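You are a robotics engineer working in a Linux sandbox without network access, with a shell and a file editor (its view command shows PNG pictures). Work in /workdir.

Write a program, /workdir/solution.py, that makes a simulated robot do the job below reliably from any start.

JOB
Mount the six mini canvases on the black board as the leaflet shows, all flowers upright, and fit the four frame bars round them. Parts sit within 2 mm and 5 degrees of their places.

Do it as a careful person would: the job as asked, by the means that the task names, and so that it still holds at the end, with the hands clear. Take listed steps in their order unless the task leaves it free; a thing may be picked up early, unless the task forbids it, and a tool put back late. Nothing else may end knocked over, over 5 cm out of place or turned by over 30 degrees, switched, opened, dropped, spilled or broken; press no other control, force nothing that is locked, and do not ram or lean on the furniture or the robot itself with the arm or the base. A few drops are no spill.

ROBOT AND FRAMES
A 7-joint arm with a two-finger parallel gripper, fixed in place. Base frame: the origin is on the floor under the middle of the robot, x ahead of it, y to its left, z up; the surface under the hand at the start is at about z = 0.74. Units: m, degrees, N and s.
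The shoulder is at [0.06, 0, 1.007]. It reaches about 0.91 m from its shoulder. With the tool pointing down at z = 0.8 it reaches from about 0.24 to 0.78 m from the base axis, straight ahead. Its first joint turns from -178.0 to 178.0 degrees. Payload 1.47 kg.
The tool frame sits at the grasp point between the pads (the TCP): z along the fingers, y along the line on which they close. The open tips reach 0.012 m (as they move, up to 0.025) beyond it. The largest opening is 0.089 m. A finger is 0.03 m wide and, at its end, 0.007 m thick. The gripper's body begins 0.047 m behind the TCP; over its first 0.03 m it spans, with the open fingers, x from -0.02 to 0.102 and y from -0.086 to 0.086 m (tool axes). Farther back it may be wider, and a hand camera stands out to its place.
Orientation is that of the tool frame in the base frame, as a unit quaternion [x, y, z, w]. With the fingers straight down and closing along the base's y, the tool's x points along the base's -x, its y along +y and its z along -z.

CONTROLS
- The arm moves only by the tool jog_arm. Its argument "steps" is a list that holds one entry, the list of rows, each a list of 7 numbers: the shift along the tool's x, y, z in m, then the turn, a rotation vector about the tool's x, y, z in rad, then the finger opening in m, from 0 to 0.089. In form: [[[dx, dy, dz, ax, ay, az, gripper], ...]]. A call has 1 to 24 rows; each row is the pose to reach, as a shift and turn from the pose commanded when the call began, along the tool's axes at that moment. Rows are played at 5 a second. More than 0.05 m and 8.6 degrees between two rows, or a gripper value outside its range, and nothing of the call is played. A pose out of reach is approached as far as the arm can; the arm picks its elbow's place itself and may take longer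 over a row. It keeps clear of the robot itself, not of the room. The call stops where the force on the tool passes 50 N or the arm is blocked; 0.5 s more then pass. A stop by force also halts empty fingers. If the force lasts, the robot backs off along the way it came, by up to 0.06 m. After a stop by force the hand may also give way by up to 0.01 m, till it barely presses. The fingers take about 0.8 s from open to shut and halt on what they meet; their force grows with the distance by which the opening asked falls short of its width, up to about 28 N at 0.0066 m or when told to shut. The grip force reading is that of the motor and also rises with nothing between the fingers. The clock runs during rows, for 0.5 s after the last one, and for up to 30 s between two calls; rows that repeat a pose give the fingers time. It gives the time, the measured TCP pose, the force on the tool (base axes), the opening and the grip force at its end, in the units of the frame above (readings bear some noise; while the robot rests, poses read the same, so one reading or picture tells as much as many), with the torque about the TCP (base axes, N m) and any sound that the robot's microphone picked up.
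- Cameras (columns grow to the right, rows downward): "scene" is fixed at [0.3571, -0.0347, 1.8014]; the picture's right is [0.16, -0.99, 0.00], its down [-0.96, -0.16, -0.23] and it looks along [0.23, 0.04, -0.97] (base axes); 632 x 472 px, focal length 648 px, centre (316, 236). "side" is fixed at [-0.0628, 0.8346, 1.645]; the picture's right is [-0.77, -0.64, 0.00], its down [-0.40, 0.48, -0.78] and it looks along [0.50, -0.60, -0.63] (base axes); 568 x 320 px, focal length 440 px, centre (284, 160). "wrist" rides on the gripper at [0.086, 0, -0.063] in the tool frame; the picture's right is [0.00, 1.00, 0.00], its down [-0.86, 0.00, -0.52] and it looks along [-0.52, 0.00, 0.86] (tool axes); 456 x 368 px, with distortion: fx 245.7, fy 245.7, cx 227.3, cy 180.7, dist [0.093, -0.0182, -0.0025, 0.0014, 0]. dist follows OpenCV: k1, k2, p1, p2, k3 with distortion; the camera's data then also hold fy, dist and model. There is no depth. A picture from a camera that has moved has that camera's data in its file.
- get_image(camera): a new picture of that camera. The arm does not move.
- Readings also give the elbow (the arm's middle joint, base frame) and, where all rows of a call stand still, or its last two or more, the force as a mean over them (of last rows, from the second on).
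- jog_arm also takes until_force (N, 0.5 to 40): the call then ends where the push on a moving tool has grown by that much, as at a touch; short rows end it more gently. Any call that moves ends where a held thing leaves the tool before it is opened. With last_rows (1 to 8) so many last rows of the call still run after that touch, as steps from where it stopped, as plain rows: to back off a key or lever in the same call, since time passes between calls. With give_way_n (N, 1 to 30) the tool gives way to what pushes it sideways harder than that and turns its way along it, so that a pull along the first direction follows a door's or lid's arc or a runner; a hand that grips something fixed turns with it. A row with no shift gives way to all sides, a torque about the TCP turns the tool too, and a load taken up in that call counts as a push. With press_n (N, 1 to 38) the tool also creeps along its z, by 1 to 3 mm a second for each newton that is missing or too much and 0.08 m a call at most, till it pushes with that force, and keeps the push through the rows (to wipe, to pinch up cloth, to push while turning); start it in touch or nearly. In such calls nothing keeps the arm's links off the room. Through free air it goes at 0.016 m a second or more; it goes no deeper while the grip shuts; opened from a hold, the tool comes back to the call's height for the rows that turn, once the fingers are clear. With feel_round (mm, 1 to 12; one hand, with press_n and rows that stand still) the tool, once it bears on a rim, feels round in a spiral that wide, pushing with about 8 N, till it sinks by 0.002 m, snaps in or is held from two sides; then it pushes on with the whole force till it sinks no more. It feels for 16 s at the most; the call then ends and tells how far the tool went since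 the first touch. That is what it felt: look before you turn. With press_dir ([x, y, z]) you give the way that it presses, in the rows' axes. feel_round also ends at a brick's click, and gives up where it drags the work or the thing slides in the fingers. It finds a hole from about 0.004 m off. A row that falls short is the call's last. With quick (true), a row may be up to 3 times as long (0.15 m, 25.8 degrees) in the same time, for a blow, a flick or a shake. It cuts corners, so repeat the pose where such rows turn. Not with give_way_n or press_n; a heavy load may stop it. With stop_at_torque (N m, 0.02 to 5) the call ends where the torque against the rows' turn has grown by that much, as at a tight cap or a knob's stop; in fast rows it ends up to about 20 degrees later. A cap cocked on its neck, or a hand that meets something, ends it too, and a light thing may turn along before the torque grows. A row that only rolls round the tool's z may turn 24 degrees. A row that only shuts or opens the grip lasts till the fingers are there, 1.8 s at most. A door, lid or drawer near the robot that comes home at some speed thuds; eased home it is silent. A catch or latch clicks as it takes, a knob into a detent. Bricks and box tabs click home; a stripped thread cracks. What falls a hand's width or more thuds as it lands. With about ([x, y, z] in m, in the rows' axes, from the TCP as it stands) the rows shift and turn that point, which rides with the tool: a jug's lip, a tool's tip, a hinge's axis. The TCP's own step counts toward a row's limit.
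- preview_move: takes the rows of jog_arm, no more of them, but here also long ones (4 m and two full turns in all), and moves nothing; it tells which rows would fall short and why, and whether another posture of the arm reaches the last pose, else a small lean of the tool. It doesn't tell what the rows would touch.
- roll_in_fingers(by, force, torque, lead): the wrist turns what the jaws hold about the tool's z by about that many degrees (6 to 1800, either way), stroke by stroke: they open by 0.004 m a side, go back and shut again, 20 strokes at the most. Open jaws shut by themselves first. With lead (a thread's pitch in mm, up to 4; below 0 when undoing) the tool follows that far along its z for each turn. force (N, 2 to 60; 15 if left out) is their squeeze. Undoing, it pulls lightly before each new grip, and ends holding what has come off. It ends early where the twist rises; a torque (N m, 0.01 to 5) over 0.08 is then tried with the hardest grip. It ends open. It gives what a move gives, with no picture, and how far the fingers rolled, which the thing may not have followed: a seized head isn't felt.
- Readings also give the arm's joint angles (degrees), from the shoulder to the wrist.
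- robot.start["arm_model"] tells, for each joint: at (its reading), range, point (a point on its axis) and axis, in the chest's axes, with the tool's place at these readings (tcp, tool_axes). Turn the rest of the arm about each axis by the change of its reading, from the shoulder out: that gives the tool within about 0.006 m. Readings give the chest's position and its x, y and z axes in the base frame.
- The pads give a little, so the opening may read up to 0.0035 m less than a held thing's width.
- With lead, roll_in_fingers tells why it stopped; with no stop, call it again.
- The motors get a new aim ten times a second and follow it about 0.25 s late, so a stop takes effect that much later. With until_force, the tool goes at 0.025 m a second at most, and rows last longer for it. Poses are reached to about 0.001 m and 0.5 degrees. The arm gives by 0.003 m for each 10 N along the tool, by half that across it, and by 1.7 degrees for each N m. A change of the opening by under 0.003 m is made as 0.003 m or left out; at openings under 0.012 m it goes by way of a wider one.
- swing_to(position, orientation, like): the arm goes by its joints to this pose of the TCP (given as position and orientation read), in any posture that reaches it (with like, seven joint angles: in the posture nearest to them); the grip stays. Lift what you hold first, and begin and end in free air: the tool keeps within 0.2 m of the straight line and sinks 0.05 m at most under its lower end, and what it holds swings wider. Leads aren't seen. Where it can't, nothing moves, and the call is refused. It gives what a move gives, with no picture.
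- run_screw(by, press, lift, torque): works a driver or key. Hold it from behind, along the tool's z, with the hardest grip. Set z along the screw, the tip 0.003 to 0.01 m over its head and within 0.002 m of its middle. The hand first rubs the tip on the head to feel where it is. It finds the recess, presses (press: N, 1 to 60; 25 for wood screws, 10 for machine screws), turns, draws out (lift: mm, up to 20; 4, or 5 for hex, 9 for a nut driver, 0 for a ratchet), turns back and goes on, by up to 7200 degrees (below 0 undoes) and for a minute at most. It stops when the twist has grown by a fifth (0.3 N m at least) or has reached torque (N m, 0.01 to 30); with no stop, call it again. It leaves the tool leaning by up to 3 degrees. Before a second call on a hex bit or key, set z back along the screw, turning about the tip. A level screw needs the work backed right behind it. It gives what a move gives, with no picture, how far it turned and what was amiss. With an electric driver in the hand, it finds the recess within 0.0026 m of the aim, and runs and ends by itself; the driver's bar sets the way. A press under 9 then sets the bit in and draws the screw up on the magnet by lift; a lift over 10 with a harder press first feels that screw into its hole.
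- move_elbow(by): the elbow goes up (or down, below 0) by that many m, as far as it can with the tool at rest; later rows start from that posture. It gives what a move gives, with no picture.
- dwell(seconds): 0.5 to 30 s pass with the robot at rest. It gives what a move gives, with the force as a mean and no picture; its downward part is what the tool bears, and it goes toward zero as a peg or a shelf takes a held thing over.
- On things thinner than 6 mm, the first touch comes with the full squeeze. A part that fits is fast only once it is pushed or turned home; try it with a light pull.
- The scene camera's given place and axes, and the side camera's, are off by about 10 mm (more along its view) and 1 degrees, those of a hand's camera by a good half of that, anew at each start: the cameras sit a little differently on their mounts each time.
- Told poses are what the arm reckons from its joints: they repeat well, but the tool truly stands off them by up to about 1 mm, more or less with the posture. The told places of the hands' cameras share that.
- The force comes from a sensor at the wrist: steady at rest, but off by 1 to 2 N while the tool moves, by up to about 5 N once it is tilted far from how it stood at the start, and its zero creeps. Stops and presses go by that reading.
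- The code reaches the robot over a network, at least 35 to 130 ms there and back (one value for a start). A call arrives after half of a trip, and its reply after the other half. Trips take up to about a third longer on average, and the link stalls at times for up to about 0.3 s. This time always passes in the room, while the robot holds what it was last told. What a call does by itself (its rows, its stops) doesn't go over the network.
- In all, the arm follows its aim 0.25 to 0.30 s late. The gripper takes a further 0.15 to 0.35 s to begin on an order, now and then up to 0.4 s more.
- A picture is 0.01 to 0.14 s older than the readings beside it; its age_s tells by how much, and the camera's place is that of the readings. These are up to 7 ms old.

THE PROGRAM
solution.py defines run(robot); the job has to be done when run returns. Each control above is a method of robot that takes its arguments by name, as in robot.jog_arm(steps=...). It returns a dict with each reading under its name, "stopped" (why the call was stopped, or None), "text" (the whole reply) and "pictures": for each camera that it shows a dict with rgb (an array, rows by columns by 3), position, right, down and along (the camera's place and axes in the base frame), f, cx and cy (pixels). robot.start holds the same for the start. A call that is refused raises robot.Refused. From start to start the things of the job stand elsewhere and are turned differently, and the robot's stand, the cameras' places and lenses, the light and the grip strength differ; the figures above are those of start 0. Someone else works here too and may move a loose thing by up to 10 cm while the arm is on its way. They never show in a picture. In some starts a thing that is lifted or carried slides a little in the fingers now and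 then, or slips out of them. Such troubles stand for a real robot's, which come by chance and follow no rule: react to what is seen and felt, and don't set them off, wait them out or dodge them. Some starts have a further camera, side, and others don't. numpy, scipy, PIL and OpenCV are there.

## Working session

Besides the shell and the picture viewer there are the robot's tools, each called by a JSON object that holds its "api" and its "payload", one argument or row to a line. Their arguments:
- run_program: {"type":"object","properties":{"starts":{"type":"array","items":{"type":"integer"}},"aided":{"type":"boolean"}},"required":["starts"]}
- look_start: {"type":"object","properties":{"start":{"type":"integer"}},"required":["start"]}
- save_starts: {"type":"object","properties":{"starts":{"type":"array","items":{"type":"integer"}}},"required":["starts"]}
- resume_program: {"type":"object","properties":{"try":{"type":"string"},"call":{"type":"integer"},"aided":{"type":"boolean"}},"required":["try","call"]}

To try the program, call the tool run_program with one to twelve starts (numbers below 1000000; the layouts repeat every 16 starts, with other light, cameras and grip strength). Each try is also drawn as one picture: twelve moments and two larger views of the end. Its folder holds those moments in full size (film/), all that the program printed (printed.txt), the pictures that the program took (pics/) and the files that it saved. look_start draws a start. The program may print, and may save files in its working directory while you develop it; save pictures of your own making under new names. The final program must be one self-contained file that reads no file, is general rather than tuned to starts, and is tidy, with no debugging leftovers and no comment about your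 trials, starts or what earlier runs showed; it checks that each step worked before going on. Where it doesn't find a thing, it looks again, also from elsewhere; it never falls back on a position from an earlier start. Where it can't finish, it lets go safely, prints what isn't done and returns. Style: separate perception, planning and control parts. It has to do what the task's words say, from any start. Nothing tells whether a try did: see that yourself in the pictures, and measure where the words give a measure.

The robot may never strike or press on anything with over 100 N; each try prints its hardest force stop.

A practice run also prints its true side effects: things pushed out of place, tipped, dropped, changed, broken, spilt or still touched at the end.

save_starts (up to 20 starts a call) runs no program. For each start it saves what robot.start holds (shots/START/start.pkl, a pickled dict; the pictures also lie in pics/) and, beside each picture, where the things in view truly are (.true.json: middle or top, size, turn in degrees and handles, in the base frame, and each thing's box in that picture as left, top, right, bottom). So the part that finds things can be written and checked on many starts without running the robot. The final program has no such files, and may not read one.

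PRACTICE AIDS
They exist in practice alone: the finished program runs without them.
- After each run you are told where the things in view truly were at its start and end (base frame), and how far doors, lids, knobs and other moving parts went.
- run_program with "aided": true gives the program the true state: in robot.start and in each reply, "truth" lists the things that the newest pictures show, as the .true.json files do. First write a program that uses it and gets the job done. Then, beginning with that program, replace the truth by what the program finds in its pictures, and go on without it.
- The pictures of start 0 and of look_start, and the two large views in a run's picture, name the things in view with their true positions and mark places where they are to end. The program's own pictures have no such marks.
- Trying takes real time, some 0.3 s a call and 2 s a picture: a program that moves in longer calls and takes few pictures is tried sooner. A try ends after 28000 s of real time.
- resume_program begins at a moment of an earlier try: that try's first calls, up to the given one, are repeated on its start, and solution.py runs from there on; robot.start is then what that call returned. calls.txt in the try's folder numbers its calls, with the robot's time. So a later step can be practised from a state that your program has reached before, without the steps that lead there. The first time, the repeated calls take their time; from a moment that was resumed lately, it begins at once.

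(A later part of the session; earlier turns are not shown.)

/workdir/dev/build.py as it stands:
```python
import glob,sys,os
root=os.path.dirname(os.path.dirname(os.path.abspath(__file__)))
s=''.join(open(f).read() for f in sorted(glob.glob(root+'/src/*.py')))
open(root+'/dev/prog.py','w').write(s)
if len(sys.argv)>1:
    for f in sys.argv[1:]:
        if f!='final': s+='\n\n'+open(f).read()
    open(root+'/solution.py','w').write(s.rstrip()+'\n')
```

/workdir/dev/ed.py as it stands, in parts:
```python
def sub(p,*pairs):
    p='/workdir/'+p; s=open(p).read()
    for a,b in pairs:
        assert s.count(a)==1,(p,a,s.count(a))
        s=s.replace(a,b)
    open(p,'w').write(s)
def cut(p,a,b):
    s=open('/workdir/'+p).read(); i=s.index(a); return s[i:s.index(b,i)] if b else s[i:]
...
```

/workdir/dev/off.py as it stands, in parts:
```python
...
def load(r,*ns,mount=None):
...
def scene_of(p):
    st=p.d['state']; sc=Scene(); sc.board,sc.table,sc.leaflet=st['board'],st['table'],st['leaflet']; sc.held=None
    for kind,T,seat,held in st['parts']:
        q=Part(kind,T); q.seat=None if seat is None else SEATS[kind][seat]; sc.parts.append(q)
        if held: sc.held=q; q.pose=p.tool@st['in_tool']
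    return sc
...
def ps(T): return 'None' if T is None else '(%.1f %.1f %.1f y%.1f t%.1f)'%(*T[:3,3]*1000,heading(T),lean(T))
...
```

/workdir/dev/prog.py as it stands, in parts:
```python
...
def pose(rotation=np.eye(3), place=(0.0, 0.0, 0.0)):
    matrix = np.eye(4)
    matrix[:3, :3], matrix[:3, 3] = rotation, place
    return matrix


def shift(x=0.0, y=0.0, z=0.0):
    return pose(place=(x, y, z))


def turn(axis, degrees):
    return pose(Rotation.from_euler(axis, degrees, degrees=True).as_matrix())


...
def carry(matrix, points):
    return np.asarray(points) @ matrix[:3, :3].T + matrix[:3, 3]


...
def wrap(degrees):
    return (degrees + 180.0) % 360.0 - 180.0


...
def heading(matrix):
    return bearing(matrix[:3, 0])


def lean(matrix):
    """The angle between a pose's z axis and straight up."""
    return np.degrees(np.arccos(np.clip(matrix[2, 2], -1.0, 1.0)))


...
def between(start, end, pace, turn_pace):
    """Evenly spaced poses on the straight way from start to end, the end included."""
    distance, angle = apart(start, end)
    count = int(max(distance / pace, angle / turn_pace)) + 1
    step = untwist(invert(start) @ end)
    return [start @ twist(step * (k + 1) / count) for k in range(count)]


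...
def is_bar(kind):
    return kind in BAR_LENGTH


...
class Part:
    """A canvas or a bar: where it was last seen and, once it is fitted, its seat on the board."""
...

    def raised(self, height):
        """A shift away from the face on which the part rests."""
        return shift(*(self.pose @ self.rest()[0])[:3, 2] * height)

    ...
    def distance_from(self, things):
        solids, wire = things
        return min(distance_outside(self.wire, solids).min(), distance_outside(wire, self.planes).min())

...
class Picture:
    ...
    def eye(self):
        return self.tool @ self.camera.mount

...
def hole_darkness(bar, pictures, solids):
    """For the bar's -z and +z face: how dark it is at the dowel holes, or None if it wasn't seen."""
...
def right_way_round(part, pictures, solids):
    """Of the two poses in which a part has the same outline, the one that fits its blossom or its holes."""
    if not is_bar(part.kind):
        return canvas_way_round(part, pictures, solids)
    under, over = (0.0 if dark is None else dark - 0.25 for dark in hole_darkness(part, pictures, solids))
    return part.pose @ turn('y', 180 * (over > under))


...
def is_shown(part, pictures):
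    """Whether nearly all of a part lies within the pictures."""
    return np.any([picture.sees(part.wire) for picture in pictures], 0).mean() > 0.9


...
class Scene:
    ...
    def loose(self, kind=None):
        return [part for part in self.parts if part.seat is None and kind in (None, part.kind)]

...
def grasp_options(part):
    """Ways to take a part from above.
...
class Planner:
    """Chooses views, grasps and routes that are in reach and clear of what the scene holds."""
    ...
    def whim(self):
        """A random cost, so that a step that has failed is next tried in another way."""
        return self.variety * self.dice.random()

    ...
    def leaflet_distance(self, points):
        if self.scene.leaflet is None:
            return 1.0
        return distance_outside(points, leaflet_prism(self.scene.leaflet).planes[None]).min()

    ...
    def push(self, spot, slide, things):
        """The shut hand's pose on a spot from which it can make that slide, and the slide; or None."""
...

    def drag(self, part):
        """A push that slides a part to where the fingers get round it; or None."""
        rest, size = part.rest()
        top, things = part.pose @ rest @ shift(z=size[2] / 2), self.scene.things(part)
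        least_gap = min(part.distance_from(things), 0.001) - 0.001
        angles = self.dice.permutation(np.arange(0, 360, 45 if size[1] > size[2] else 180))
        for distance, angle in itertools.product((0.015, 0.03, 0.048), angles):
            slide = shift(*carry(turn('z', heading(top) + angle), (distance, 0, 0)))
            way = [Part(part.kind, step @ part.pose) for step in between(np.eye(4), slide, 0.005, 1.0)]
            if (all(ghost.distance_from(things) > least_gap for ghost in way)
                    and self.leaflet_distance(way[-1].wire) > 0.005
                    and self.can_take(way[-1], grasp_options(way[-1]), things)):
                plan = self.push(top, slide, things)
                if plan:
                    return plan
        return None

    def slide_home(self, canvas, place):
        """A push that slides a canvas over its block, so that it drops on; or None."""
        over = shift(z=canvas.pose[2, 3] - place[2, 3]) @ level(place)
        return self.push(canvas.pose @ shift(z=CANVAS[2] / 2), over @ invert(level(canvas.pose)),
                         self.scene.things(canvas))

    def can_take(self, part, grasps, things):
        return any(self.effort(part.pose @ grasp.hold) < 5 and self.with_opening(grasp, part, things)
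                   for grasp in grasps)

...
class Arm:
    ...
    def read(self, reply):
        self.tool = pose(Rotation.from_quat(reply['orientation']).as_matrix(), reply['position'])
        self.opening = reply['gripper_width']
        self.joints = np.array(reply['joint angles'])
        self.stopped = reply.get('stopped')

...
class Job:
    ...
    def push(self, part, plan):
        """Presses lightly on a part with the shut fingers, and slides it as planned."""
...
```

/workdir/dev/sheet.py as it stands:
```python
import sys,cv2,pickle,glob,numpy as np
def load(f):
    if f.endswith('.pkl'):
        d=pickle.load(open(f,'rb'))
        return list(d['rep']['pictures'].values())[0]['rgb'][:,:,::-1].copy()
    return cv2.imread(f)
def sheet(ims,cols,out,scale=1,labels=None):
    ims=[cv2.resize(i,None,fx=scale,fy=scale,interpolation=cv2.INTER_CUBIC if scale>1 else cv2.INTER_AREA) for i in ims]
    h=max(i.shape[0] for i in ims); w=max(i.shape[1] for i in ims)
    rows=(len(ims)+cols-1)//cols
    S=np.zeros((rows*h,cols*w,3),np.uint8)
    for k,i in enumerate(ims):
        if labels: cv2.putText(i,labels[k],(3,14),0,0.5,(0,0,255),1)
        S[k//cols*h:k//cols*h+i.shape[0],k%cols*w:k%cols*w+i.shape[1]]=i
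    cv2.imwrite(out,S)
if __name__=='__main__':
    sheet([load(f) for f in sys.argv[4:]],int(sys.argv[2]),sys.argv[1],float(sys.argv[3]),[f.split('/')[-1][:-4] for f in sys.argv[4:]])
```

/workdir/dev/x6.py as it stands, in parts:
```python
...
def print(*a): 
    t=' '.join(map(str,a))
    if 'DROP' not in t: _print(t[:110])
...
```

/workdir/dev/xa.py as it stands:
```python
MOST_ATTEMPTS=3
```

```bash
cd /workdir/dev; cat ed.py; cat > e1.py <<'E'
from ed import *
old=cut(L,"    def drag(self, part):","    def slide_home") if False else None
s=open(L).read()
a=s.index("    def drag(self, part):"); b=s.index("    def slide_home")
new='''    def drag(self, part):
        """A push that slides a part to where the fingers get round it, or else to where it has most room; or None."""
        rest, size = part.rest()
        top, things = part.pose @ rest @ shift(z=size[2] / 2), self.scene.things(part)
        rests_flat = lean(top) < 12
        spot = top if rests_flat else shift(*part.crest()) @ turn('z', heading(top))
        least_gap = min(part.distance_from(things), 0.001) - 0.001
        options = []
        for distance, angle in itertools.product((0.015, 0.03, 0.048), range(0, 360, 45)):
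            slide = shift(*carry(turn('z', heading(top) + angle), (distance, 0, 0)))
            way = [Part(part.kind, step @ part.pose) for step in between(np.eye(4), slide, 0.005, 1.0)]
            gaps = [ghost.distance_from(things) for ghost in way]
            if min(gaps) > least_gap and self.leaflet_distance(way[-1].wire) > 0.005:
                stays_up = rests_flat and (size[1] > size[2] or angle % 180 == 0)
                frees = stays_up and self.can_take(way[-1], grasp_options(way[-1]), things)
                cost = distance if frees else 0.1 - min(gaps[-1], 0.02) + abs(distance - 0.03) / 2
                options.append((cost + 0.002 * self.whim(), slide))
        plans = (self.push(spot, slide, things) for _, slide in sorted(options, key=lambda option: option[0]))
        return next(filter(None, plans), None)

'''
open(L,'w').write(s[:a]+new+s[b:])
sub(K,('''    def raised(self, height):''','''    def crest(self):
        """The point of the part's edges that is highest while still near its middle."""
        wire = self.wire
        return wire[np.argmax(wire[:, 2] - 0.3 * np.linalg.norm(wire[:, :2] - self.pose[:2, 3], axis=1))]

    def raised(self, height):'''))
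E
python3 e1.py; python3 build.py; cat > t302.py <<'E'
from off import *
p=load('036_start301',26)[0]; sc=scene_of(p); pl=Planner((.06,0,1.007),sc); b=sc.loose()[0]; print(ps(b.pose),b.crest()*1000)
t=time.time(); r=pl.drag(b); print(time.time()-t, ps(r[0]), r[1][:3,3]*1000)
E
python3 t302.py
```

```text
def sub(p,*pairs):
    p='/workdir/'+p; s=open(p).read()
    for a,b in pairs:
        assert s.count(a)==1,(p,a,s.count(a))
        s=s.replace(a,b)
    open(p,'w').write(s)
def cut(p,a,b):
    s=open('/workdir/'+p).read(); i=s.index(a); return s[i:s.index(b,i)] if b else s[i:]
K,P,D,S,L,C,J=['src/'+x+'.py' for x in '10_kit 20_perception 30_detection 35_scene 40_planning 50_control 60_job'.split()]Traceback (most recent call last):
  File "/workdir/dev/e1.py", line 3, in <module>
    s=open(L).read()
      ~~~~^^^
FileNotFoundError: [Errno 2] No such file or directory: 'src/40_planning.py'
Traceback (most recent call last):
  File "/workdir/dev/t302.py", line 2, in <module>
    p=load('036_start301',26)[0]; sc=scene_of(p); pl=Planner((.06,0,1.007),sc); b=sc.loose()[0]; print(ps(b.pose),b.crest()*1000)
                                                                                                                  ^^^^^^^
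AttributeError: 'Part' object has no attribute 'crest'. Did you mean: 'rest'?
```

```bash
cd /workdir/dev; sed -i "s#open(L)#open('/workdir/'+L)#; s#open(L,'w')#open('/workdir/'+L,'w')#" e1.py; python3 e1.py; python3 build.py; python3 t302.py
```

```text
(631.7 -115.7 756.1 y-176.6 t40.0) [ 627.58 -112.22  772.58]
0.07700753211975098 (627.6 -112.2 797.6 y3.4 t180.0) [  1.8  -29.95   0.  ]
```

```bash
cd /workdir/dev; echo 'MOST_ATTEMPTS=8' > xa.py; python3 build.py hook.py xr301.py xa.py
```

```text
(no output)
```

{"api": "resume_program", "payload": {
  "try": "035_start301",
  "call": 316,
  "aided": true
}}

```text
start 301: the program ran to its end; ended at 1136 s after 371 calls; force stops 0; side effects: none; picture: runs/037_start301/film.png
truly, at the start (base frame, m): backing board middle [0.624, 0.013, 0.753], turned -86.0 degrees; blue mini canvas middle [0.655, 0.29, 0.753], turned -90.0 degrees; teal mini canvas middle [0.626, 0.213, 0.753], turned -92.0 degrees; green mini canvas middle [0.655, 0.37, 0.753], turned -92.0 degrees; yellow mini canvas middle [0.556, 0.312, 0.753], turned -9.0 degrees; orange mini canvas middle [0.464, 0.371, 0.747], turned -16.0 degrees; pink mini canvas middle [0.712, 0.204, 0.752], turned -172.0 degrees; long frame bar middle [0.615, -0.162, 0.761], turned 177.0 degrees; short frame bar middle [0.612, -0.212, 0.761], turned 177.0 degrees; long frame bar middle [0.61, -0.262, 0.761], turned -3.0 degrees; short frame bar middle [0.615, -0.359, 0.755], turned 178.0 degrees; frame bar board middle [0.611, -0.237, 0.743], turned -93.0 degrees
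truly, at the end (base frame, m): backing board middle [0.624, 0.013, 0.753], turned -86.0 degrees; blue mini canvas middle [0.662, 0.082, 0.765], turned -86.0 degrees; teal mini canvas middle [0.666, 0.016, 0.765], turned -85.0 degrees; green mini canvas middle [0.671, -0.05, 0.765], turned -86.0 degrees; yellow mini canvas middle [0.585, -0.056, 0.765], turned -86.0 degrees; orange mini canvas middle [0.58, 0.01, 0.765], turned -86.0 degrees; pink mini canvas middle [0.577, 0.076, 0.765], turned -86.0 degrees; long frame bar middle [0.526, 0.006, 0.769], turned 94.0 degrees; short frame bar middle [0.632, -0.098, 0.769], turned -176.0 degrees; long frame bar middle [0.722, 0.02, 0.769], turned -86.0 degrees; short frame bar middle [0.616, 0.124, 0.769], turned 4.0 degrees; frame bar board middle [0.612, -0.237, 0.743], turned -92.0 degrees; float frame leaflet middle [0.886, -0.043, 0.873], turned -89.0 degrees; mini canvas board middle [0.605, 0.29, 0.743], turned -90.0 degrees
Trying again: a move ended early (stopped in row 4: the held thing left the tool).
Trying again: something is in the way of the fingers at the short frame bar.
Trying again: a move ended early (stopped in row 1: the held thing left the tool).
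Done: the six canvases and the four frame bars sit in their places.
pics 112 cpu 168
```

```bash
cd /workdir; cat runs/037_start301/log.txt | cut -c1-200 | sed -n 20,140p | grep -v "board sup\|confirm .* True"
```

```text
  -> short(631.7 -115.7 756.4 y-176.6 t40.1) s0.84 [ 1.7  0.3 -0.6  0.4  1.1]
push call 57 pic 25 short
   stop 63 stopped in row 8: the force on the tool changed by as much as was asked; the commanded pos [ 629.1 -111.6  798.6] [1.  0.6 2.2]
inspect call 65 pic 25 short
examine call 65 pic 25 short
  -> short(631.5 -116.0 755.6 y-175.8 t42.6) s0.88 [ 1.5 -0.  -1.4  0.2  1.6]
push call 83 pic 34 short
   stop 90 stopped in row 7: the force on the tool changed by as much as was asked; the commanded pos [ 627.7 -111.8  797.8] [ 0.   0.  -0.1]
inspect call 92 pic 34 short
examine call 92 pic 34 short
  -> short(632.8 -117.3 756.8 y-176.4 t44.9) s0.90 [0.8 0.7 0.8 0.6 0.9]
push call 110 pic 43 short
   stop 117 stopped in row 7: the force on the tool changed by as much as was asked; the commanded pos [ 628.4 -112.6  797.6] [ 0.2 -0.4  0.1]
inspect call 119 pic 43 short
examine call 119 pic 43 short
  -> short(634.5 -123.2 754.7 y178.8 t0.2) s0.91 [ 1.5 -0.2 -0.3  0.8  0.2]
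pick call 123 pic 45 short
  -> short(634.5 -123.2 754.8 y178.7 t0.3) s0.91 [ 1.5 -0.2 -0.2  0.7  0.3] open 31.6 w 16.0 pitch 0 cost 0.0 j [-42.  44.  39.  92. -32.  55.   8.]
insert call 131 pic 46
align call 131 pic 46 0.04
   held sup 0.99 [ 0.02 -0.17 -0.63] [0.03 0.54 0.25] [ 0.8  0.5 -0.6  0.   0.4]
align call 133 pic 47 0.014
   held sup 0.97 [ 0.05 -0.04  0.21] [ 0.05 -0.38 -0.02] [ 1.   0.3 -0.3 -0.   0.2]
   at release [-0.42 -0.02 -0.95] F [0.2 0.  2.9]
inspect call 146 pic 49 short
examine call 146 pic 49 short
  -> short(609.4 -371.8 748.3 y8.9 t89.9) s0.93 [  1.4  -0.8   0.3 179.9  -0.1]
topple call 150 pic 51 short
look_for_holes call 164 pic 58 short
   holes [None, 0.3] [  1.4  -0.8   0.3 179.9  -0.1]
   holes [None, 0.3] [  1.4  -0.8   0.3 179.9  -0.1]
pick call 167 pic 59 short
   stop 174 stopped in row 9: the force on the tool changed by as much as was asked; the commanded pos [ 672.7 -355.5  776.7] [-0.1 -0.3  0.1]
  TROUBLE pick something is in the way of the fingers at the short frame bar
  TROUBLE topple something is in the way of the fingers at the short frame bar
free_hand call 175 pic 60
inspect call 177 pic 60 short
examine call 177 pic 60 short
  -> short(609.4 -371.5 746.7 y-171.1 t90.4) s0.92 [ 1.4 -0.5 -1.3 -0.1  0.4]
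topple call 181 pic 62 short
look_for_holes call 195 pic 69 short
   holes [0.21, None] [ 1.4 -0.5 -1.3 -0.1  0.4]
   holes [0.21, None] [ 1.4 -0.5 -1.3 -0.1  0.4]
pick call 198 pic 70 short
  -> short(608.7 -371.5 746.9 y8.8 t89.7) s0.92 [  0.7  -0.5  -1.1 179.8  -0.3] open 42.4 w 29.2 pitch 15 cost 1.0 j [-66.  58.  40.  69. -24.  74. -38.]
   stop 208 stopped in row 1: the held thing left the tool; the commanded pose is now the measured one [ 546.2 -387.3  796.4] [ 0.  -0.2 -0.4]
  TROUBLE topple a move ended early (stopped in row 1: the held thing left the tool)
free_hand call 208 pic 71
inspect call 210 pic 71 short
examine call 210 pic 71 short
  -> short(609.3 -367.4 746.9 y6.4 t89.6) s0.91 [   1.3   -0.4   -1.1 -179.6   -0.4]
topple call 214 pic 73 short
look_for_holes call 228 pic 80 short
   holes [None, 0.23] [   1.3   -0.4   -1.1 -179.6   -0.4]
   holes [None, 0.23] [   1.3   -0.4   -1.1 -179.6   -0.4]
pick call 231 pic 81 short
  -> short(608.9 -367.2 747.2 y6.3 t90.2) s0.91 [   0.9   -0.2   -0.8 -179.7    0.2] open 48.4 w 31.2 pitch 15 cost 0.0 j [-66.  58.  41.  71. -24.  73. -35.]
   stop 252 stopped in row 7: the force on the tool changed by as much as was asked; the commanded pos [ 455.7 -162.6  776.5] [ 0.  -0.1  0.3]
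inspect call 256 pic 82 short
examine call 256 pic 82 short
  -> short(519.8 -182.1 759.9 y174.2 t179.7) s0.98 [ 0.8 -0.1 -1.1  0.2 -0.3]
topple call 260 pic 84 short
pick call 274 pic 91 short
  -> short(519.7 -182.1 760.0 y174.2 t179.8) s0.98 [ 0.7 -0.1 -1.   0.2 -0.2] open 31.6 w 16.0 pitch 0 cost 0.0 j [-54.   9.  30. 136.  -7.  36. -13.]
   stop 287 stopped in row 7: the force on the tool changed by as much as was asked; the commanded pos [474.5 216.9 784.1] [ 0.  -0.2  0.3]
inspect call 291 pic 92 short
examine call 291 pic 92 short
  -> short(539.1 231.2 753.2 y177.1 t89.5) s0.92 [ 1.1  0.2 -0.8  0.1 -0.5]
topple call 295 pic 94 short
look_for_holes call 309 pic 101 short
   holes [None, -0.01] [ 1.1  0.2 -0.8  0.1 -0.5]
   holes [None, -0.01] [ 1.1  0.2 -0.8  0.1 -0.5]
pick call 312 pic 102 short
  -> short(539.1 231.1 753.4 y177.2 t89.2) s0.92 [ 1.1  0.1 -0.6  0.2 -0.8] open 48.4 w 31.2 pitch 14 cost 0.0 j [  2.  27.  35. 116. -32.  56.  60.]
   stop 328 stopped in row 8: the force on the tool changed by as much as was asked; the commanded pos [471.4 350.6 776.3] [ 0.2 -0.3 -0.1]
inspect call 332 pic 103 short
examine call 332 pic 103 short
  -> short(535.4 365.0 759.7 y179.4 t0.3) s0.92 [ 0.4  1.  -1.3  0.4  0.3]
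pick call 336 pic 105 short
  -> short(534.7 364.8 759.4 y179.4 t1.1) s0.92 [-0.3  0.8 -1.6  0.4  1.1] open 31.6 w 16.0 pitch 16 cost 2.1 j [  -6.   66.   68.   78.  -46.   82. -119.]
insert call 347 pic 106
align call 347 pic 106 0.04
   held sup 0.90 [ 0.02 -0.09  0.38] [-0.11 -0.24  0.44] [ 1.   0.  -1.   0.6 -0.7]
align call 350 pic 107 0.014
   held sup 0.97 [0.19 0.07 0.59] [-0.01 -0.39  0.01] [ 1.6 -0.4 -0.6  0.2 -0.8]
   stop 358 stopped in row 6: the force on the tool changed by as much as was asked; the commanded pos [631.  125.4 803.7] [-0.1 -0.6 -0.8]
   at release [ 0.1  -0.07 -0.47] F [-0.1 -1.4  0.5]
check_board call 363 pic 109
find_board_again call 363 pic 109
```

```bash
cd /workdir; grep -h "holes \[" runs/*/log.txt | uniq | sed 's/\[ *[-0-9. e+]*\]$//' | sort | uniq -c | awk '{printf "%s %s %s x%s; ", $3,$4,"",$1} END{print ""}'; ls dev/*.py | tr '\n' ' '
```

```text
[-0.22, None]  x1; [0.12, None]  x1; [0.16, None]  x1; [0.21, None]  x1; [0.31, None]  x1; [0.33, None]  x1; [0.34, None]  x2; [0.35, None]  x2; [0.36, None]  x1; [0.38, None]  x3; [0.4, None]  x1; [0.44, None]  x1; [0.47, None]  x1; [0.54, None]  x1; [0.56, None]  x1; [0.58, None]  x2; [0.61, None]  x3; [0.63, None]  x1; [0.65, None]  x2; [0.67, None]  x1; [0.73, None]  x2; [0.75, None]  x1; [None, -0.01]  x4; [None, -0.02]  x4; [None, -0.03]  x2; [None, -0.05]  x1; [None, -0.06]  x4; [None, -0.08]  x3; [None, -0.09]  x1; [None, -0.0]  x1; [None, -0.11]  x3; [None, -0.12]  x2; [None, -0.13]  x1; [None, -0.16]  x1; [None, -0.17]  x1; [None, -0.1]  x1; [None, -0.24]  x1; [None, 0.01]  x1; [None, 0.02]  x1; [None, 0.06]  x1; [None, 0.07]  x1; [None, 0.08]  x1; [None, 0.0]  x1; [None, 0.11]  x1; [None, 0.13]  x1; [None, 0.14]  x2; [None, 0.18]  x3; [None, 0.19]  x1; [None, 0.21]  x1; [None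, 0.23]  x1; [None, 0.2]  x1; [None, 0.35]  x1; [None, 0.36]  x1; [None, 0.38]  x1; [None, 0.3]  x2; [None, 0.46]  x1; [None, 0.49]  x1; [None, 0.57]  x1; [None, 0.71]  x1; [None, None]  x18; 
```

```bash
cd /workdir; python3 - <<'E'
import glob,re
H,N=[],[]
for f in sorted(glob.glob('runs/*/log.txt')):
    prev=None
    for l in open(f):
        m=re.match(r'\s+holes \[(\S+), (\S+)\] \[(.*)\]',l)
        if not m or l==prev: continue
        prev=l; e=[float(x) for x in m[3].split()]
        if max(map(abs,e[:3]))>6: continue
        flipped=abs(e[3])>90
        for k in (0,1):
            if m[k+1]!='None': (H if (k==1)==flipped else N).append((float(m[k+1]),f[5:8]+f[14:].split('/')[0]))
print('hole',sorted(H)); print('none',sorted(N))
E
```

```text
hole [(-0.03, '0218'), (-0.01, '0218'), (0.0, '0218'), (0.02, '02111'), (0.06, '0172'), (0.07, '02414'), (0.08, '02111'), (0.11, '02111'), (0.12, '02111'), (0.13, '02111'), (0.14, '02111'), (0.14, '02311'), (0.16, '02311'), (0.18, '02111'), (0.18, '02311'), (0.18, '0245'), (0.19, '02111'), (0.2, '02111'), (0.21, '02111'), (0.21, '037301'), (0.23, '037301'), (0.3, '02311'), (0.3, '037301'), (0.31, '0243'), (0.33, '0172'), (0.34, '0243'), (0.34, '0343'), (0.35, '0172'), (0.35, '02414'), (0.35, '032265'), (0.36, '0176'), (0.36, '02410'), (0.38, '0172'), (0.38, '0172'), (0.38, '0218'), (0.38, '0247'), (0.4, '0174'), (0.44, '0247'), (0.46, '02410'), (0.47, '0164'), (0.49, '0176'), (0.54, '0176'), (0.56, '0247'), (0.57, '0176'), (0.58, '0176'), (0.58, '0219'), (0.61, '0247'), (0.61, '0247'), (0.61, '032265'), (0.63, '0172'), (0.65, '0172'), (0.65, '0172'), (0.67, '0176'), (0.71, '0176'), (0.73, '0218'), (0.73, '0247'), (0.75, '0172')]
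none [(-0.24, '0174'), (-0.22, '0174'), (-0.17, '0174'), (-0.16, '0174'), (-0.13, '0174'), (-0.12, '0174'), (-0.12, '0174'), (-0.11, '0174'), (-0.11, '0174'), (-0.11, '0174'), (-0.1, '0174'), (-0.09, '0174'), (-0.08, '0174'), (-0.08, '0245'), (-0.08, '0245'), (-0.06, '02410'), (-0.06, '0245'), (-0.06, '0245'), (-0.06, '0245'), (-0.05, '02410'), (-0.03, '02410'), (-0.02, '0219'), (-0.02, '0219'), (-0.02, '0245'), (-0.02, '0247'), (-0.01, '0218'), (-0.01, '0219'), (-0.01, '037301'), (-0.0, '0218'), (0.01, '0247')]
```

```bash
cd /workdir/dev; cat > t303.py <<'E'
from off import *
from multiprocessing import Pool
import os
def one(R):
    r=os.path.basename(R); out=[]
    fs=sorted(glob.glob(R+'/p*_examine.pkl')); ns=[int(os.path.basename(f)[1:4]) for f in fs]
    for n in ns:
        if n+1 in ns or n-1 not in ns: continue
        try: A=load(r,n-1,n); nx=load(r,n+1)[0]; sc=scene_of(nx)
        except Exception as e: continue
        for b in sc.loose():
            if not is_bar(b.kind) or not is_shown(b,A) or b.support<0: continue
            c=[t for t in A[1].truth or [] if t['name'].startswith(b.kind) and np.linalg.norm(b.pose[:3,3]-t['centre'])<.004]
            if not c: continue
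            t=c[0]; fl=abs(wrap(heading(b.pose)-t['yaw']))>90
            tl=t['tilt']; 
            e=abs((180-lean(b.pose) if fl else lean(b.pose))-tl)
            if e>10: continue
            d=hole_darkness(b,A,sc.things(b)[0])
            for k in (0,1):
                if d[k] is not None: out.append(('stand' if abs(tl-90)>45 else 'lie','hole' if (k==1)==fl else 'none',round(float(d[k]),2),r,n))
    return out
with Pool(8) as p: res=sum(p.map(one,[R for R in sorted(glob.glob('/workdir/runs/0[1-3]*')) if glob.glob(R+'/p001*.pkl') and os.path.basename(R)>='014']),[])
for a in ('stand','lie'):
    for b in ('hole','none'):
        v=np.sort([x[2] for x in res if x[:2]==(a,b)]); print(a,b,len(v),v[:25],v[-25:])
E
nproc; time python3 t303.py
```

```text
2
stand hole 5 [0.76 0.78 0.78 0.78 0.78] [0.76 0.78 0.78 0.78 0.78]
stand none 380 [-0.05 -0.03 -0.02 -0.02 -0.02 -0.02 -0.02 -0.02 -0.02 -0.02 -0.02 -0.02 -0.02 -0.02 -0.02 -0.02 -0.02 -0.02 -0.02 -0.02 -0.02 -0.02 -0.02 -0.02 -0.02] [-0.   -0.   -0.   -0.   -0.   -0.   -0.   -0.   -0.   -0.   -0.   -0.   -0.   -0.   -0.   -0.   -0.   -0.   -0.   -0.   -0.   -0.    0.01  0.01  0.01]
lie hole 8 [0.45 0.45 0.46 0.48 0.49 0.52 0.56 0.63] [0.45 0.45 0.46 0.48 0.49 0.52 0.56 0.63]
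lie none 0 [] []
real	0m25.185s
user	0m42.444s
sys	0m2.959s
```

```bash
cd /workdir/dev; python3 - <<'E'
from ed import *
sub(D,("dark - 0.25 for dark","dark - 0.06 for dark"))
E
cat x6.py; cat lg.sh
```

```text
# stress: let go of the load on the way now and then
_play=Arm.play
def play(s,places,opening=None,**o):
    j=DBG['job']
    if 'rng' not in DBG: DBG['rng']=np.random.default_rng(int(abs(s.joints.sum())*10)+SEED); DBG['drops']=0
    rng=DBG['rng']
    if j and j.held and not o and opening is None and len(places)>=6 and apart(s.tool,places[-1])[0]>.04 and DBG['drops']<MOST and rng.random()<(PBAR if is_bar(j.held.kind) else PCAN):
        k=int(len(places)*rng.random()**1.0)-2; k=max(k,0); DBG['drops']+=1
        rows=[[*map(float,untwist(invert(s.tool)@p)),s.asked if i<k else s.opening+.008] for i,p in enumerate(places[:k+3])]
        s.read(s.robot.jog_arm(steps=[rows])); s.grip(s.asked); s.stopped='DROP'; _log('   DROP',j.held.kind,ps(s.tool)); return
    _play(s,places,opening,**o)
Arm.play=play
SEED,MOST,PBAR,PCAN=1,12,.45,.4
_print=print; OUT=[]
def print(*a): 
    t=' '.join(map(str,a))
    if 'DROP' not in t: _print(t[:110])
_run2=run
def run(robot):
    _run2(robot); _print('drops',DBG['drops'])
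#!/bin/bash
# lg.sh RUNPREFIX from to : compact log
grep -v -e "^align" -e "^free_hand" -e "TROUBLE align" -e "TROUBLE examine" /workdir/runs/$1*/log.txt | sed -e 's/stopped in row \([0-9]*\): the force on the tool changed.*pos \[/F r\1 [/' -e 's/stopped in row \([0-9]*\): the held thing left.*\(on\|one\) \[/LEFT r\1 [/' -e 's/  */ /g' | cut -c1-${W:-150} | awk -v a=${2:-0} -v b=${3:-99999} '{for(i=1;i<NF;i++) if($i=="pic") p=$(i+1)} p>=a && p<=b'
```

```bash
cd /workdir/dev; sed -e 's/rng.random()\*\*1.0/rng.random()**0.45/' -e 's/SEED,MOST,PBAR,PCAN=.*/SEED,MOST,PBAR,PCAN=7,10,.6,.15/' x6.py > x8.py; python3 build.py hook.py x8.py
```

```text
(no output)
```

{"api": "run_program", "payload": {
  "starts": [308,309,310,311,312,313,314,315],
  "aided": true
}}

```text
start 308: the program ran to its end; ended at 1642 s after 1132 calls; force stops 0; side effects: none; picture: runs/038_start308/film.png
truly, at the start (base frame, m): backing board middle [0.526, 0.021, 0.753], turned -1.0 degrees; blue mini canvas middle [0.655, 0.29, 0.753], turned -90.0 degrees; teal mini canvas middle [0.543, 0.197, 0.753], turned 114.0 degrees; green mini canvas middle [0.616, 0.384, 0.753], turned 112.0 degrees; yellow mini canvas middle [0.555, 0.29, 0.753], turned -90.0 degrees; orange mini canvas middle [0.463, 0.361, 0.747], turned -150.0 degrees; pink mini canvas middle [0.704, 0.2, 0.753], turned -9.0 degrees; long frame bar middle [0.605, -0.172, 0.761], turned 176.0 degrees; short frame bar middle [0.563, -0.224, 0.761], turned -1.0 degrees; long frame bar middle [0.599, -0.272, 0.761], turned -4.0 degrees; short frame bar middle [0.595, -0.322, 0.761], turned -4.0 degrees; red painting t-shirt middle [0.556, -0.529, 0.775], its own corners (two of the hem, then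 the upper outer ends) [[0.496, -0.553, 0.741], [0.547, -0.506, 0.741], [0.662, -0.54, 0.741], [0.58, -0.568, 0.741]], the middle of its top edge [0.572, -0.55, 0.817], 17% lying open; frame bar board middle [0.6, -0.247, 0.743], turned -94.0 degrees
truly, at the end (base frame, m): backing board middle [0.524, 0.021, 0.753], turned -1.0 degrees; blue mini canvas middle [0.458, 0.065, 0.765], turned -1.0 degrees; teal mini canvas middle [0.524, 0.064, 0.765], turned -1.0 degrees; green mini canvas middle [0.591, 0.063, 0.765], turned -1.0 degrees; yellow mini canvas middle [0.589, -0.023, 0.765], turned -1.0 degrees; orange mini canvas middle [0.523, -0.022, 0.765], turned -1.0 degrees; pink mini canvas middle [0.457, -0.022, 0.765], turned -1.0 degrees; long frame bar middle [0.523, -0.077, 0.769], turned 179.0 degrees; short frame bar middle [0.531, -0.116, 0.748], turned -10.0 degrees; long frame bar middle [0.526, 0.119, 0.769], turned -1.0 degrees; short frame bar middle [0.671, 0.004, 0.748], turned -95.0 degrees; frame bar board middle [0.602, -0.247, 0.743], turned -94.0 degrees; float frame leaflet middle [0.869, 0.037, 0.873], turned -88.0 degrees; red painting t-shirt middle [0.556, -0.529, 0.775], its own corners (two of the hem, then the upper outer ends) [[0.496, -0.553, 0.741], [0.547, -0.506, 0.741], [0.662, -0.54, 0.741], [0.58, -0.568, 0.741]], the middle of its top edge [0.572, -0.55, 0.817], 17% lying open; mini canvas board middle [0.605, 0.29, 0.743], turned -90.0 degrees
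Trying again: something is in the way of the fingers at the short frame bar.
Trying again: something is in the way of the fingers at the short frame bar.
Trying again: something is in the way of the fingers at the short frame bar.
Trying again: something is in the way of the fingers at the short frame bar.
Trying again: something is in the way of the fingers at the short frame bar.
Trying again: something is in the way of the fingers at the short frame bar.
Trying again: something is in the way of the fingers at the short frame bar.
Trying again: something is in the way of the fingers at the short frame bar.
Trying again: something is in the way of the fingers at the short frame bar.
Trying again: something is in the way of the fingers at the short frame bar.
Trying again: something is in the way of the fingers at the short frame bar.
Trying again: something is in the way of the fingers at the short frame bar.
Trying again: something is in the way of the fingers at the short frame bar.
Trying again: something is in the way of the fingers at the short frame bar.
Trying again: something is in the way of the fingers at the short frame bar.
Trying again: something is in the way of the fingers at the short frame bar.
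Trying again: something is in the way of the fingers at the short frame bar.
Trying again: something is in the way of the fingers at the short frame bar.
Trying again: something is in the way of the fingers at the short frame bar.
Trying again: something is in the way of the fingers at the short frame bar.
Stopped: the attempts are used up. Not done: short frame bar, short frame bar.
pics 328 cpu 190
drops 7

start 309: the program ran to its end; ended at 1346 s after 848 calls; force stops 0; side effects: none; picture: runs/038_start309/film.png
truly, at the start (base frame, m): backing board middle [0.608, 0.002, 0.753], turned -92.0 degrees; blue mini canvas middle [0.655, 0.29, 0.753], turned -90.0 degrees; teal mini canvas middle [0.548, 0.19, 0.753], turned -100.0 degrees; green mini canvas middle [0.655, 0.37, 0.753], turned -92.0 degrees; yellow mini canvas middle [0.464, 0.344, 0.747], turned -175.0 degrees; orange mini canvas middle [0.551, 0.353, 0.753], turned -89.0 degrees; pink mini canvas middle [0.672, 0.18, 0.753], turned -115.0 degrees; long frame bar middle [0.6, -0.191, 0.761], turned 175.0 degrees; short frame bar middle [0.595, -0.24, 0.761], turned 175.0 degrees; long frame bar middle [0.591, -0.29, 0.761], turned -5.0 degrees; short frame bar middle [0.629, -0.347, 0.761], turned -16.0 degrees; frame bar board middle [0.593, -0.265, 0.743], turned -95.0 degrees; mini canvas board middle [0.605, 0.29, 0.743], turned -90.0 degrees
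truly, at the end (base frame, m): backing board middle [0.608, 0.003, 0.753], turned -92.0 degrees; blue mini canvas middle [0.653, 0.067, 0.765], turned -91.0 degrees; teal mini canvas middle [0.651, 0.001, 0.765], turned -92.0 degrees; green mini canvas middle [0.649, -0.065, 0.765], turned -91.0 degrees; yellow mini canvas middle [0.562, -0.062, 0.765], turned -92.0 degrees; orange mini canvas middle [0.565, 0.004, 0.765], turned -92.0 degrees; pink mini canvas middle [0.567, 0.07, 0.765], turned -92.0 degrees; long frame bar middle [0.706, -0.001, 0.769], turned -92.0 degrees; short frame bar middle [0.605, -0.108, 0.769], turned 178.0 degrees; long frame bar middle [0.51, 0.005, 0.769], turned 88.0 degrees; short frame bar middle [0.611, 0.113, 0.769], turned -2.0 degrees; frame bar board middle [0.593, -0.265, 0.743], turned -95.0 degrees; float frame leaflet middle [0.883, 0.028, 0.873], turned -86.0 degrees; mini canvas board middle [0.605, 0.29, 0.743], turned -90.0 degrees
Done: the six canvases and the four frame bars sit in their places.
pics 218 cpu 195
drops 10

start 310: the program ran to its end; ended at 2469 s after 1307 calls; force stops 0; side effects: none; picture: runs/038_start310/film.png
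truly, at the start (base frame, m): backing board middle [0.678, -0.053, 0.753], turned -91.0 degrees; blue mini canvas middle [0.689, 0.21, 0.753], turned -171.0 degrees; teal mini canvas middle [0.555, 0.136, 0.753], turned 130.0 degrees; green mini canvas middle [0.712, 0.315, 0.753], turned -95.0 degrees; yellow mini canvas middle [0.583, 0.231, 0.753], turned 82.0 degrees; orange mini canvas middle [0.612, 0.32, 0.753], turned 85.0 degrees; pink mini canvas middle [0.762, 0.119, 0.751], turned 70.0 degrees; long frame bar middle [0.643, -0.254, 0.761], turned -173.0 degrees; short frame bar middle [0.675, -0.287, 0.761], turned -173.0 degrees; long frame bar middle [0.655, -0.353, 0.761], turned 7.0 degrees; short frame bar middle [0.661, -0.403, 0.761], turned 7.0 degrees; mini canvas board middle [0.658, 0.237, 0.743], turned -93.0 degrees
truly, at the end (base frame, m): backing board middle [0.676, -0.053, 0.753], turned -91.0 degrees; blue mini canvas middle [0.725, 0.012, 0.769], turned -92.0 degrees; teal mini canvas middle [0.719, -0.054, 0.765], turned -91.0 degrees; green mini canvas middle [0.718, -0.12, 0.765], turned -91.0 degrees; yellow mini canvas middle [0.632, -0.118, 0.765], turned -91.0 degrees; orange mini canvas middle [0.629, -0.052, 0.769], turned -91.0 degrees; pink mini canvas middle [0.629, 0.014, 0.769], turned -91.0 degrees; long frame bar middle [0.785, 0.203, 0.748], turned -85.0 degrees; short frame bar middle [0.675, -0.287, 0.761], turned -173.0 degrees; long frame bar middle [0.692, -0.112, 0.78], turned 4.0 degrees; short frame bar middle [0.661, -0.403, 0.761], turned 7.0 degrees; mini canvas board middle [0.652, 0.238, 0.743], turned -94.0 degrees; float frame leaflet middle [0.932, -0.012, 0.873], turned -90.0 degrees; yellow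 towel middle [0.635, 0.486, 0.762], its own corners [[0.579, 0.531, 0.741], [0.541, 0.446, 0.768], [0.564, 0.421, 0.741], [0.774, 0.424, 0.743]], 28% lying open
Trying again: the fingers did not close on the orange canvas.
Stopped: the attempts are used up. Not done: long frame bar, long frame bar, short frame bar, short frame bar.
pics 430 cpu 576
drops 7

start 311: the program ran to its end; ended at 1693 s after 1269 calls; force stops 0; side effects: none; picture: runs/038_start311/film.png
truly, at the start (base frame, m): backing board middle [0.658, 0.004, 0.753], turned 86.0 degrees; blue mini canvas middle [0.655, 0.29, 0.753], turned -90.0 degrees; teal mini canvas middle [0.55, 0.184, 0.753], turned -51.0 degrees; green mini canvas middle [0.655, 0.37, 0.753], turned -92.0 degrees; yellow mini canvas middle [0.555, 0.29, 0.753], turned -90.0 degrees; orange mini canvas middle [0.555, 0.37, 0.753], turned 88.0 degrees; pink mini canvas middle [0.661, 0.18, 0.753], turned 104.0 degrees; long frame bar middle [0.594, -0.176, 0.761], turned 179.0 degrees; short frame bar middle [0.593, -0.226, 0.761], turned 179.0 degrees; long frame bar middle [0.592, -0.276, 0.761], turned -1.0 degrees; short frame bar middle [0.591, -0.326, 0.761], turned -1.0 degrees; frame bar board middle [0.593, -0.251, 0.743], turned -91.0 degrees
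truly, at the end (base frame, m): backing board middle [0.658, 0.004, 0.753], turned 86.0 degrees; blue mini canvas middle [0.706, 0.067, 0.765], turned -94.0 degrees; teal mini canvas middle [0.702, 0.001, 0.765], turned -94.0 degrees; green mini canvas middle [0.697, -0.065, 0.765], turned -94.0 degrees; yellow mini canvas middle [0.611, -0.059, 0.765], turned -94.0 degrees; orange mini canvas middle [0.615, 0.007, 0.765], turned -94.0 degrees; pink mini canvas middle [0.62, 0.073, 0.765], turned -94.0 degrees; long frame bar middle [0.79, 0.014, 0.757], turned -89.0 degrees; short frame bar middle [0.593, -0.226, 0.761], turned 179.0 degrees; long frame bar middle [0.561, 0.011, 0.769], turned 86.0 degrees; short frame bar middle [0.591, -0.326, 0.761], turned -1.0 degrees; frame bar board middle [0.592, -0.251, 0.743], turned -91.0 degrees; red painting t-shirt middle [0.556, -0.528, 0.775], its own corners (two of the hem, then the upper outer ends) [[0.497, -0.553, 0.741], [0.547, -0.506, 0.741], [0.662, -0.539, 0.741], [0.581, -0.568, 0.741]], the middle of its top edge [0.572, -0.55, 0.817], 17% lying open
Trying again: the long frame bar cannot be taken as it lies.
Trying again: the long frame bar cannot be taken as it lies.
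Trying again: the long frame bar cannot be taken as it lies.
Trying again: the long frame bar cannot be taken as it lies.
Trying again: the long frame bar cannot be taken as it lies.
Trying again: the long frame bar cannot be taken as it lies.
Trying again: the long frame bar cannot be taken as it lies.
Trying again: the long frame bar cannot be taken as it lies.
Trying again: the long frame bar cannot be taken as it lies.
Trying again: the long frame bar cannot be taken as it lies.
Trying again: the long frame bar cannot be taken as it lies.
Trying again: the long frame bar cannot be taken as it lies.
Trying again: the long frame bar cannot be taken as it lies.
Trying again: the long frame bar cannot be taken as it lies.
Trying again: the long frame bar cannot be taken as it lies.
Trying again: the long frame bar cannot be taken as it lies.
Trying again: the long frame bar cannot be taken as it lies.
Trying again: the long frame bar cannot be taken as it lies.
Trying again: the long frame bar cannot be taken as it lies.
Trying again: the long frame bar cannot be taken as it lies.
Trying again: the long frame bar cannot be taken as it lies.
Trying again: the long frame bar cannot be taken as it lies.
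Stopped: the attempts are used up. Not done: long frame bar, short frame bar, short frame bar.
pics 470 cpu 176
drops 5

start 312: the program ran to its end; ended at 893 s after 556 calls; force stops 0; side effects: none; picture: runs/038_start312/film.png
truly, at the start (base frame, m): backing board middle [0.59, -0.035, 0.753], turned -96.0 degrees; blue mini canvas middle [0.705, 0.24, 0.753], turned -90.0 degrees; teal mini canvas middle [0.626, 0.178, 0.753], turned -170.0 degrees; green mini canvas middle [0.705, 0.32, 0.753], turned -92.0 degrees; yellow mini canvas middle [0.511, 0.24, 0.747], turned 173.0 degrees; orange mini canvas middle [0.602, 0.293, 0.753], turned 65.0 degrees; pink mini canvas middle [0.739, 0.164, 0.753], turned 113.0 degrees; long frame bar middle [0.667, -0.215, 0.761], turned -13.0 degrees; short frame bar middle [0.665, -0.275, 0.761], turned -180.0 degrees; long frame bar middle [0.665, -0.325, 0.761], turned 0.0 degrees; short frame bar middle [0.665, -0.375, 0.761], turned 0.0 degrees; yellow towel middle [0.635, 0.486, 0.762], its own corners [[0.579, 0.531, 0.741], [0.541, 0.446, 0.768], [0.567, 0.419, 0.741], [0.774, 0.424, 0.743]], 28% lying open; mini canvas board middle [0.655, 0.24, 0.743], turned -90.0 degrees
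truly, at the end (base frame, m): backing board middle [0.591, -0.035, 0.753], turned -96.0 degrees; blue mini canvas middle [0.64, 0.027, 0.765], turned -96.0 degrees; teal mini canvas middle [0.633, -0.039, 0.765], turned -96.0 degrees; green mini canvas middle [0.627, -0.105, 0.765], turned -96.0 degrees; yellow mini canvas middle [0.541, -0.096, 0.765], turned -96.0 degrees; orange mini canvas middle [0.548, -0.03, 0.765], turned -96.0 degrees; pink mini canvas middle [0.555, 0.035, 0.765], turned -96.0 degrees; long frame bar middle [0.493, -0.025, 0.769], turned 84.0 degrees; short frame bar middle [0.58, -0.145, 0.769], turned 174.0 degrees; long frame bar middle [0.688, -0.045, 0.769], turned -96.0 degrees; short frame bar middle [0.602, 0.076, 0.769], turned -6.0 degrees; frame bar board middle [0.665, -0.3, 0.743], turned -90.0 degrees; float frame leaflet middle [0.943, -0.04, 0.873], turned -92.0 degrees; mini canvas board middle [0.655, 0.24, 0.743], turned -90.0 degrees
Done: the six canvases and the four frame bars sit in their places.
pics 117 cpu 191
drops 7

start 313: the program ran to its end; ended at 1349 s after 788 calls; force stops 0; side effects: none; picture: runs/038_start313/film.png
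truly, at the start (base frame, m): backing board middle [0.54, 0.071, 0.753], turned -13.0 degrees; blue mini canvas middle [0.655, 0.34, 0.753], turned -90.0 degrees; teal mini canvas middle [0.555, 0.26, 0.753], turned 92.0 degrees; green mini canvas middle [0.655, 0.42, 0.753], turned -92.0 degrees; yellow mini canvas middle [0.555, 0.34, 0.753], turned -90.0 degrees; orange mini canvas middle [0.475, 0.419, 0.75], turned 82.0 degrees; pink mini canvas middle [0.655, 0.26, 0.753], turned 92.0 degrees; long frame bar middle [0.508, -0.074, 0.751], turned 174.0 degrees; short frame bar middle [0.615, -0.175, 0.761], turned -180.0 degrees; long frame bar middle [0.615, -0.225, 0.761], turned 0.0 degrees; short frame bar middle [0.615, -0.275, 0.761], turned 0.0 degrees; frame bar board middle [0.615, -0.2, 0.743], turned -90.0 degrees
truly, at the end (base frame, m): backing board middle [0.538, 0.071, 0.753], turned -13.0 degrees; blue mini canvas middle [0.484, 0.127, 0.765], turned -13.0 degrees; teal mini canvas middle [0.548, 0.113, 0.765], turned -13.0 degrees; green mini canvas middle [0.613, 0.097, 0.765], turned -13.0 degrees; yellow mini canvas middle [0.593, 0.014, 0.765], turned -14.0 degrees; orange mini canvas middle [0.528, 0.029, 0.765], turned -13.0 degrees; pink mini canvas middle [0.464, 0.044, 0.765], turned -13.0 degrees; long frame bar middle [0.515, -0.025, 0.769], turned 166.0 degrees; short frame bar middle [0.646, 0.045, 0.769], turned -103.0 degrees; long frame bar middle [0.561, 0.166, 0.769], turned -13.0 degrees; short frame bar middle [0.43, 0.096, 0.769], turned 77.0 degrees; frame bar board middle [0.615, -0.2, 0.743], turned -90.0 degrees; float frame leaflet middle [0.88, 0.045, 0.873], turned -86.0 degrees; mini canvas board middle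 [0.605, 0.34, 0.743], turned -90.0 degrees
Done: the six canvases and the four frame bars sit in their places.
pics 184 cpu 385
drops 10

start 314: the program ran to its end; ended at 1235 s after 768 calls; force stops 0; side effects: none; picture: runs/038_start314/film.png
truly, at the start (base frame, m): backing board middle [0.68, 0.004, 0.753], turned -177.0 degrees; blue mini canvas middle [0.705, 0.29, 0.753], turned -90.0 degrees; teal mini canvas middle [0.585, 0.201, 0.753], turned -158.0 degrees; green mini canvas middle [0.705, 0.37, 0.753], turned -92.0 degrees; yellow mini canvas middle [0.613, 0.301, 0.753], turned 83.0 degrees; orange mini canvas middle [0.558, 0.384, 0.753], turned 179.0 degrees; pink mini canvas middle [0.662, 0.205, 0.753], turned -5.0 degrees; long frame bar middle [0.659, -0.189, 0.761], turned 179.0 degrees; short frame bar middle [0.658, -0.239, 0.761], turned 179.0 degrees; long frame bar middle [0.658, -0.289, 0.761], turned -1.0 degrees; short frame bar middle [0.657, -0.339, 0.761], turned -1.0 degrees
truly, at the end (base frame, m): backing board middle [0.654, 0.003, 0.753], turned -178.0 degrees; blue mini canvas middle [0.722, -0.037, 0.765], turned -178.0 degrees; teal mini canvas middle [0.655, -0.039, 0.765], turned -178.0 degrees; green mini canvas middle [0.59, -0.041, 0.765], turned -178.0 degrees; yellow mini canvas middle [0.588, 0.044, 0.765], turned -178.0 degrees; orange mini canvas middle [0.654, 0.046, 0.765], turned -178.0 degrees; pink mini canvas middle [0.719, 0.048, 0.765], turned -178.0 degrees; long frame bar middle [0.658, -0.095, 0.769], turned -178.0 degrees; short frame bar middle [0.544, 0.0, 0.769], turned 92.0 degrees; long frame bar middle [0.652, 0.101, 0.769], turned 2.0 degrees; short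 frame bar middle [0.765, 0.006, 0.769], turned -88.0 degrees; frame bar board middle [0.658, -0.264, 0.743], turned -91.0 degrees; float frame leaflet middle [0.932, -0.04, 0.873], turned -94.0 degrees; mini canvas board middle [0.655, 0.29, 0.743], turned -90.0 degrees
Trying again: a move ended early (out of reach).
Trying again: the fingers did not close on the pink canvas.
Done: the six canvases and the four frame bars sit in their places.
pics 180 cpu 190
drops 10

start 315: the program ran to its end; ended at 631 s after 417 calls; force stops 0; side effects: none; picture: runs/038_start315/film.png
truly, at the start (base frame, m): backing board middle [0.615, -0.04, 0.753], turned -90.0 degrees; blue mini canvas middle [0.641, 0.241, 0.753], turned -17.0 degrees; teal mini canvas middle [0.594, 0.136, 0.753], turned -14.0 degrees; green mini canvas middle [0.655, 0.32, 0.753], turned -92.0 degrees; yellow mini canvas middle [0.555, 0.24, 0.753], turned -90.0 degrees; orange mini canvas middle [0.565, 0.319, 0.753], turned 178.0 degrees; pink mini canvas middle [0.715, 0.145, 0.752], turned 154.0 degrees; long frame bar middle [0.523, -0.203, 0.761], turned 171.0 degrees; short frame bar middle [0.613, -0.272, 0.761], turned -178.0 degrees; long frame bar middle [0.615, -0.322, 0.761], turned 2.0 degrees; short frame bar middle [0.694, -0.367, 0.761], turned 172.0 degrees; frame bar board middle [0.614, -0.297, 0.743], turned -88.0 degrees
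truly, at the end (base frame, m): backing board middle [0.615, -0.04, 0.753], turned -90.0 degrees; blue mini canvas middle [0.658, 0.027, 0.765], turned -90.0 degrees; teal mini canvas middle [0.658, -0.039, 0.765], turned -90.0 degrees; green mini canvas middle [0.658, -0.106, 0.765], turned -91.0 degrees; yellow mini canvas middle [0.572, -0.105, 0.765], turned -90.0 degrees; orange mini canvas middle [0.572, -0.039, 0.765], turned -90.0 degrees; pink mini canvas middle [0.572, 0.027, 0.765], turned -90.0 degrees; long frame bar middle [0.516, -0.039, 0.769], turned 90.0 degrees; short frame bar middle [0.615, -0.151, 0.769], turned 180.0 degrees; long frame bar middle [0.713, -0.04, 0.769], turned -90.0 degrees; short frame bar middle [0.615, 0.072, 0.769], turned 0.0 degrees; float frame leaflet middle [0.881, -0.069, 0.873], turned -90.0 degrees; frame bar board middle [0.614, -0.297, 0.743], turned -88.0 degrees; mini canvas board middle [0.605, 0.24, 0.743], turned -90.0 degrees
Done: the six canvases and the four frame bars sit in their places.
pics 92 cpu 85
drops 1
```

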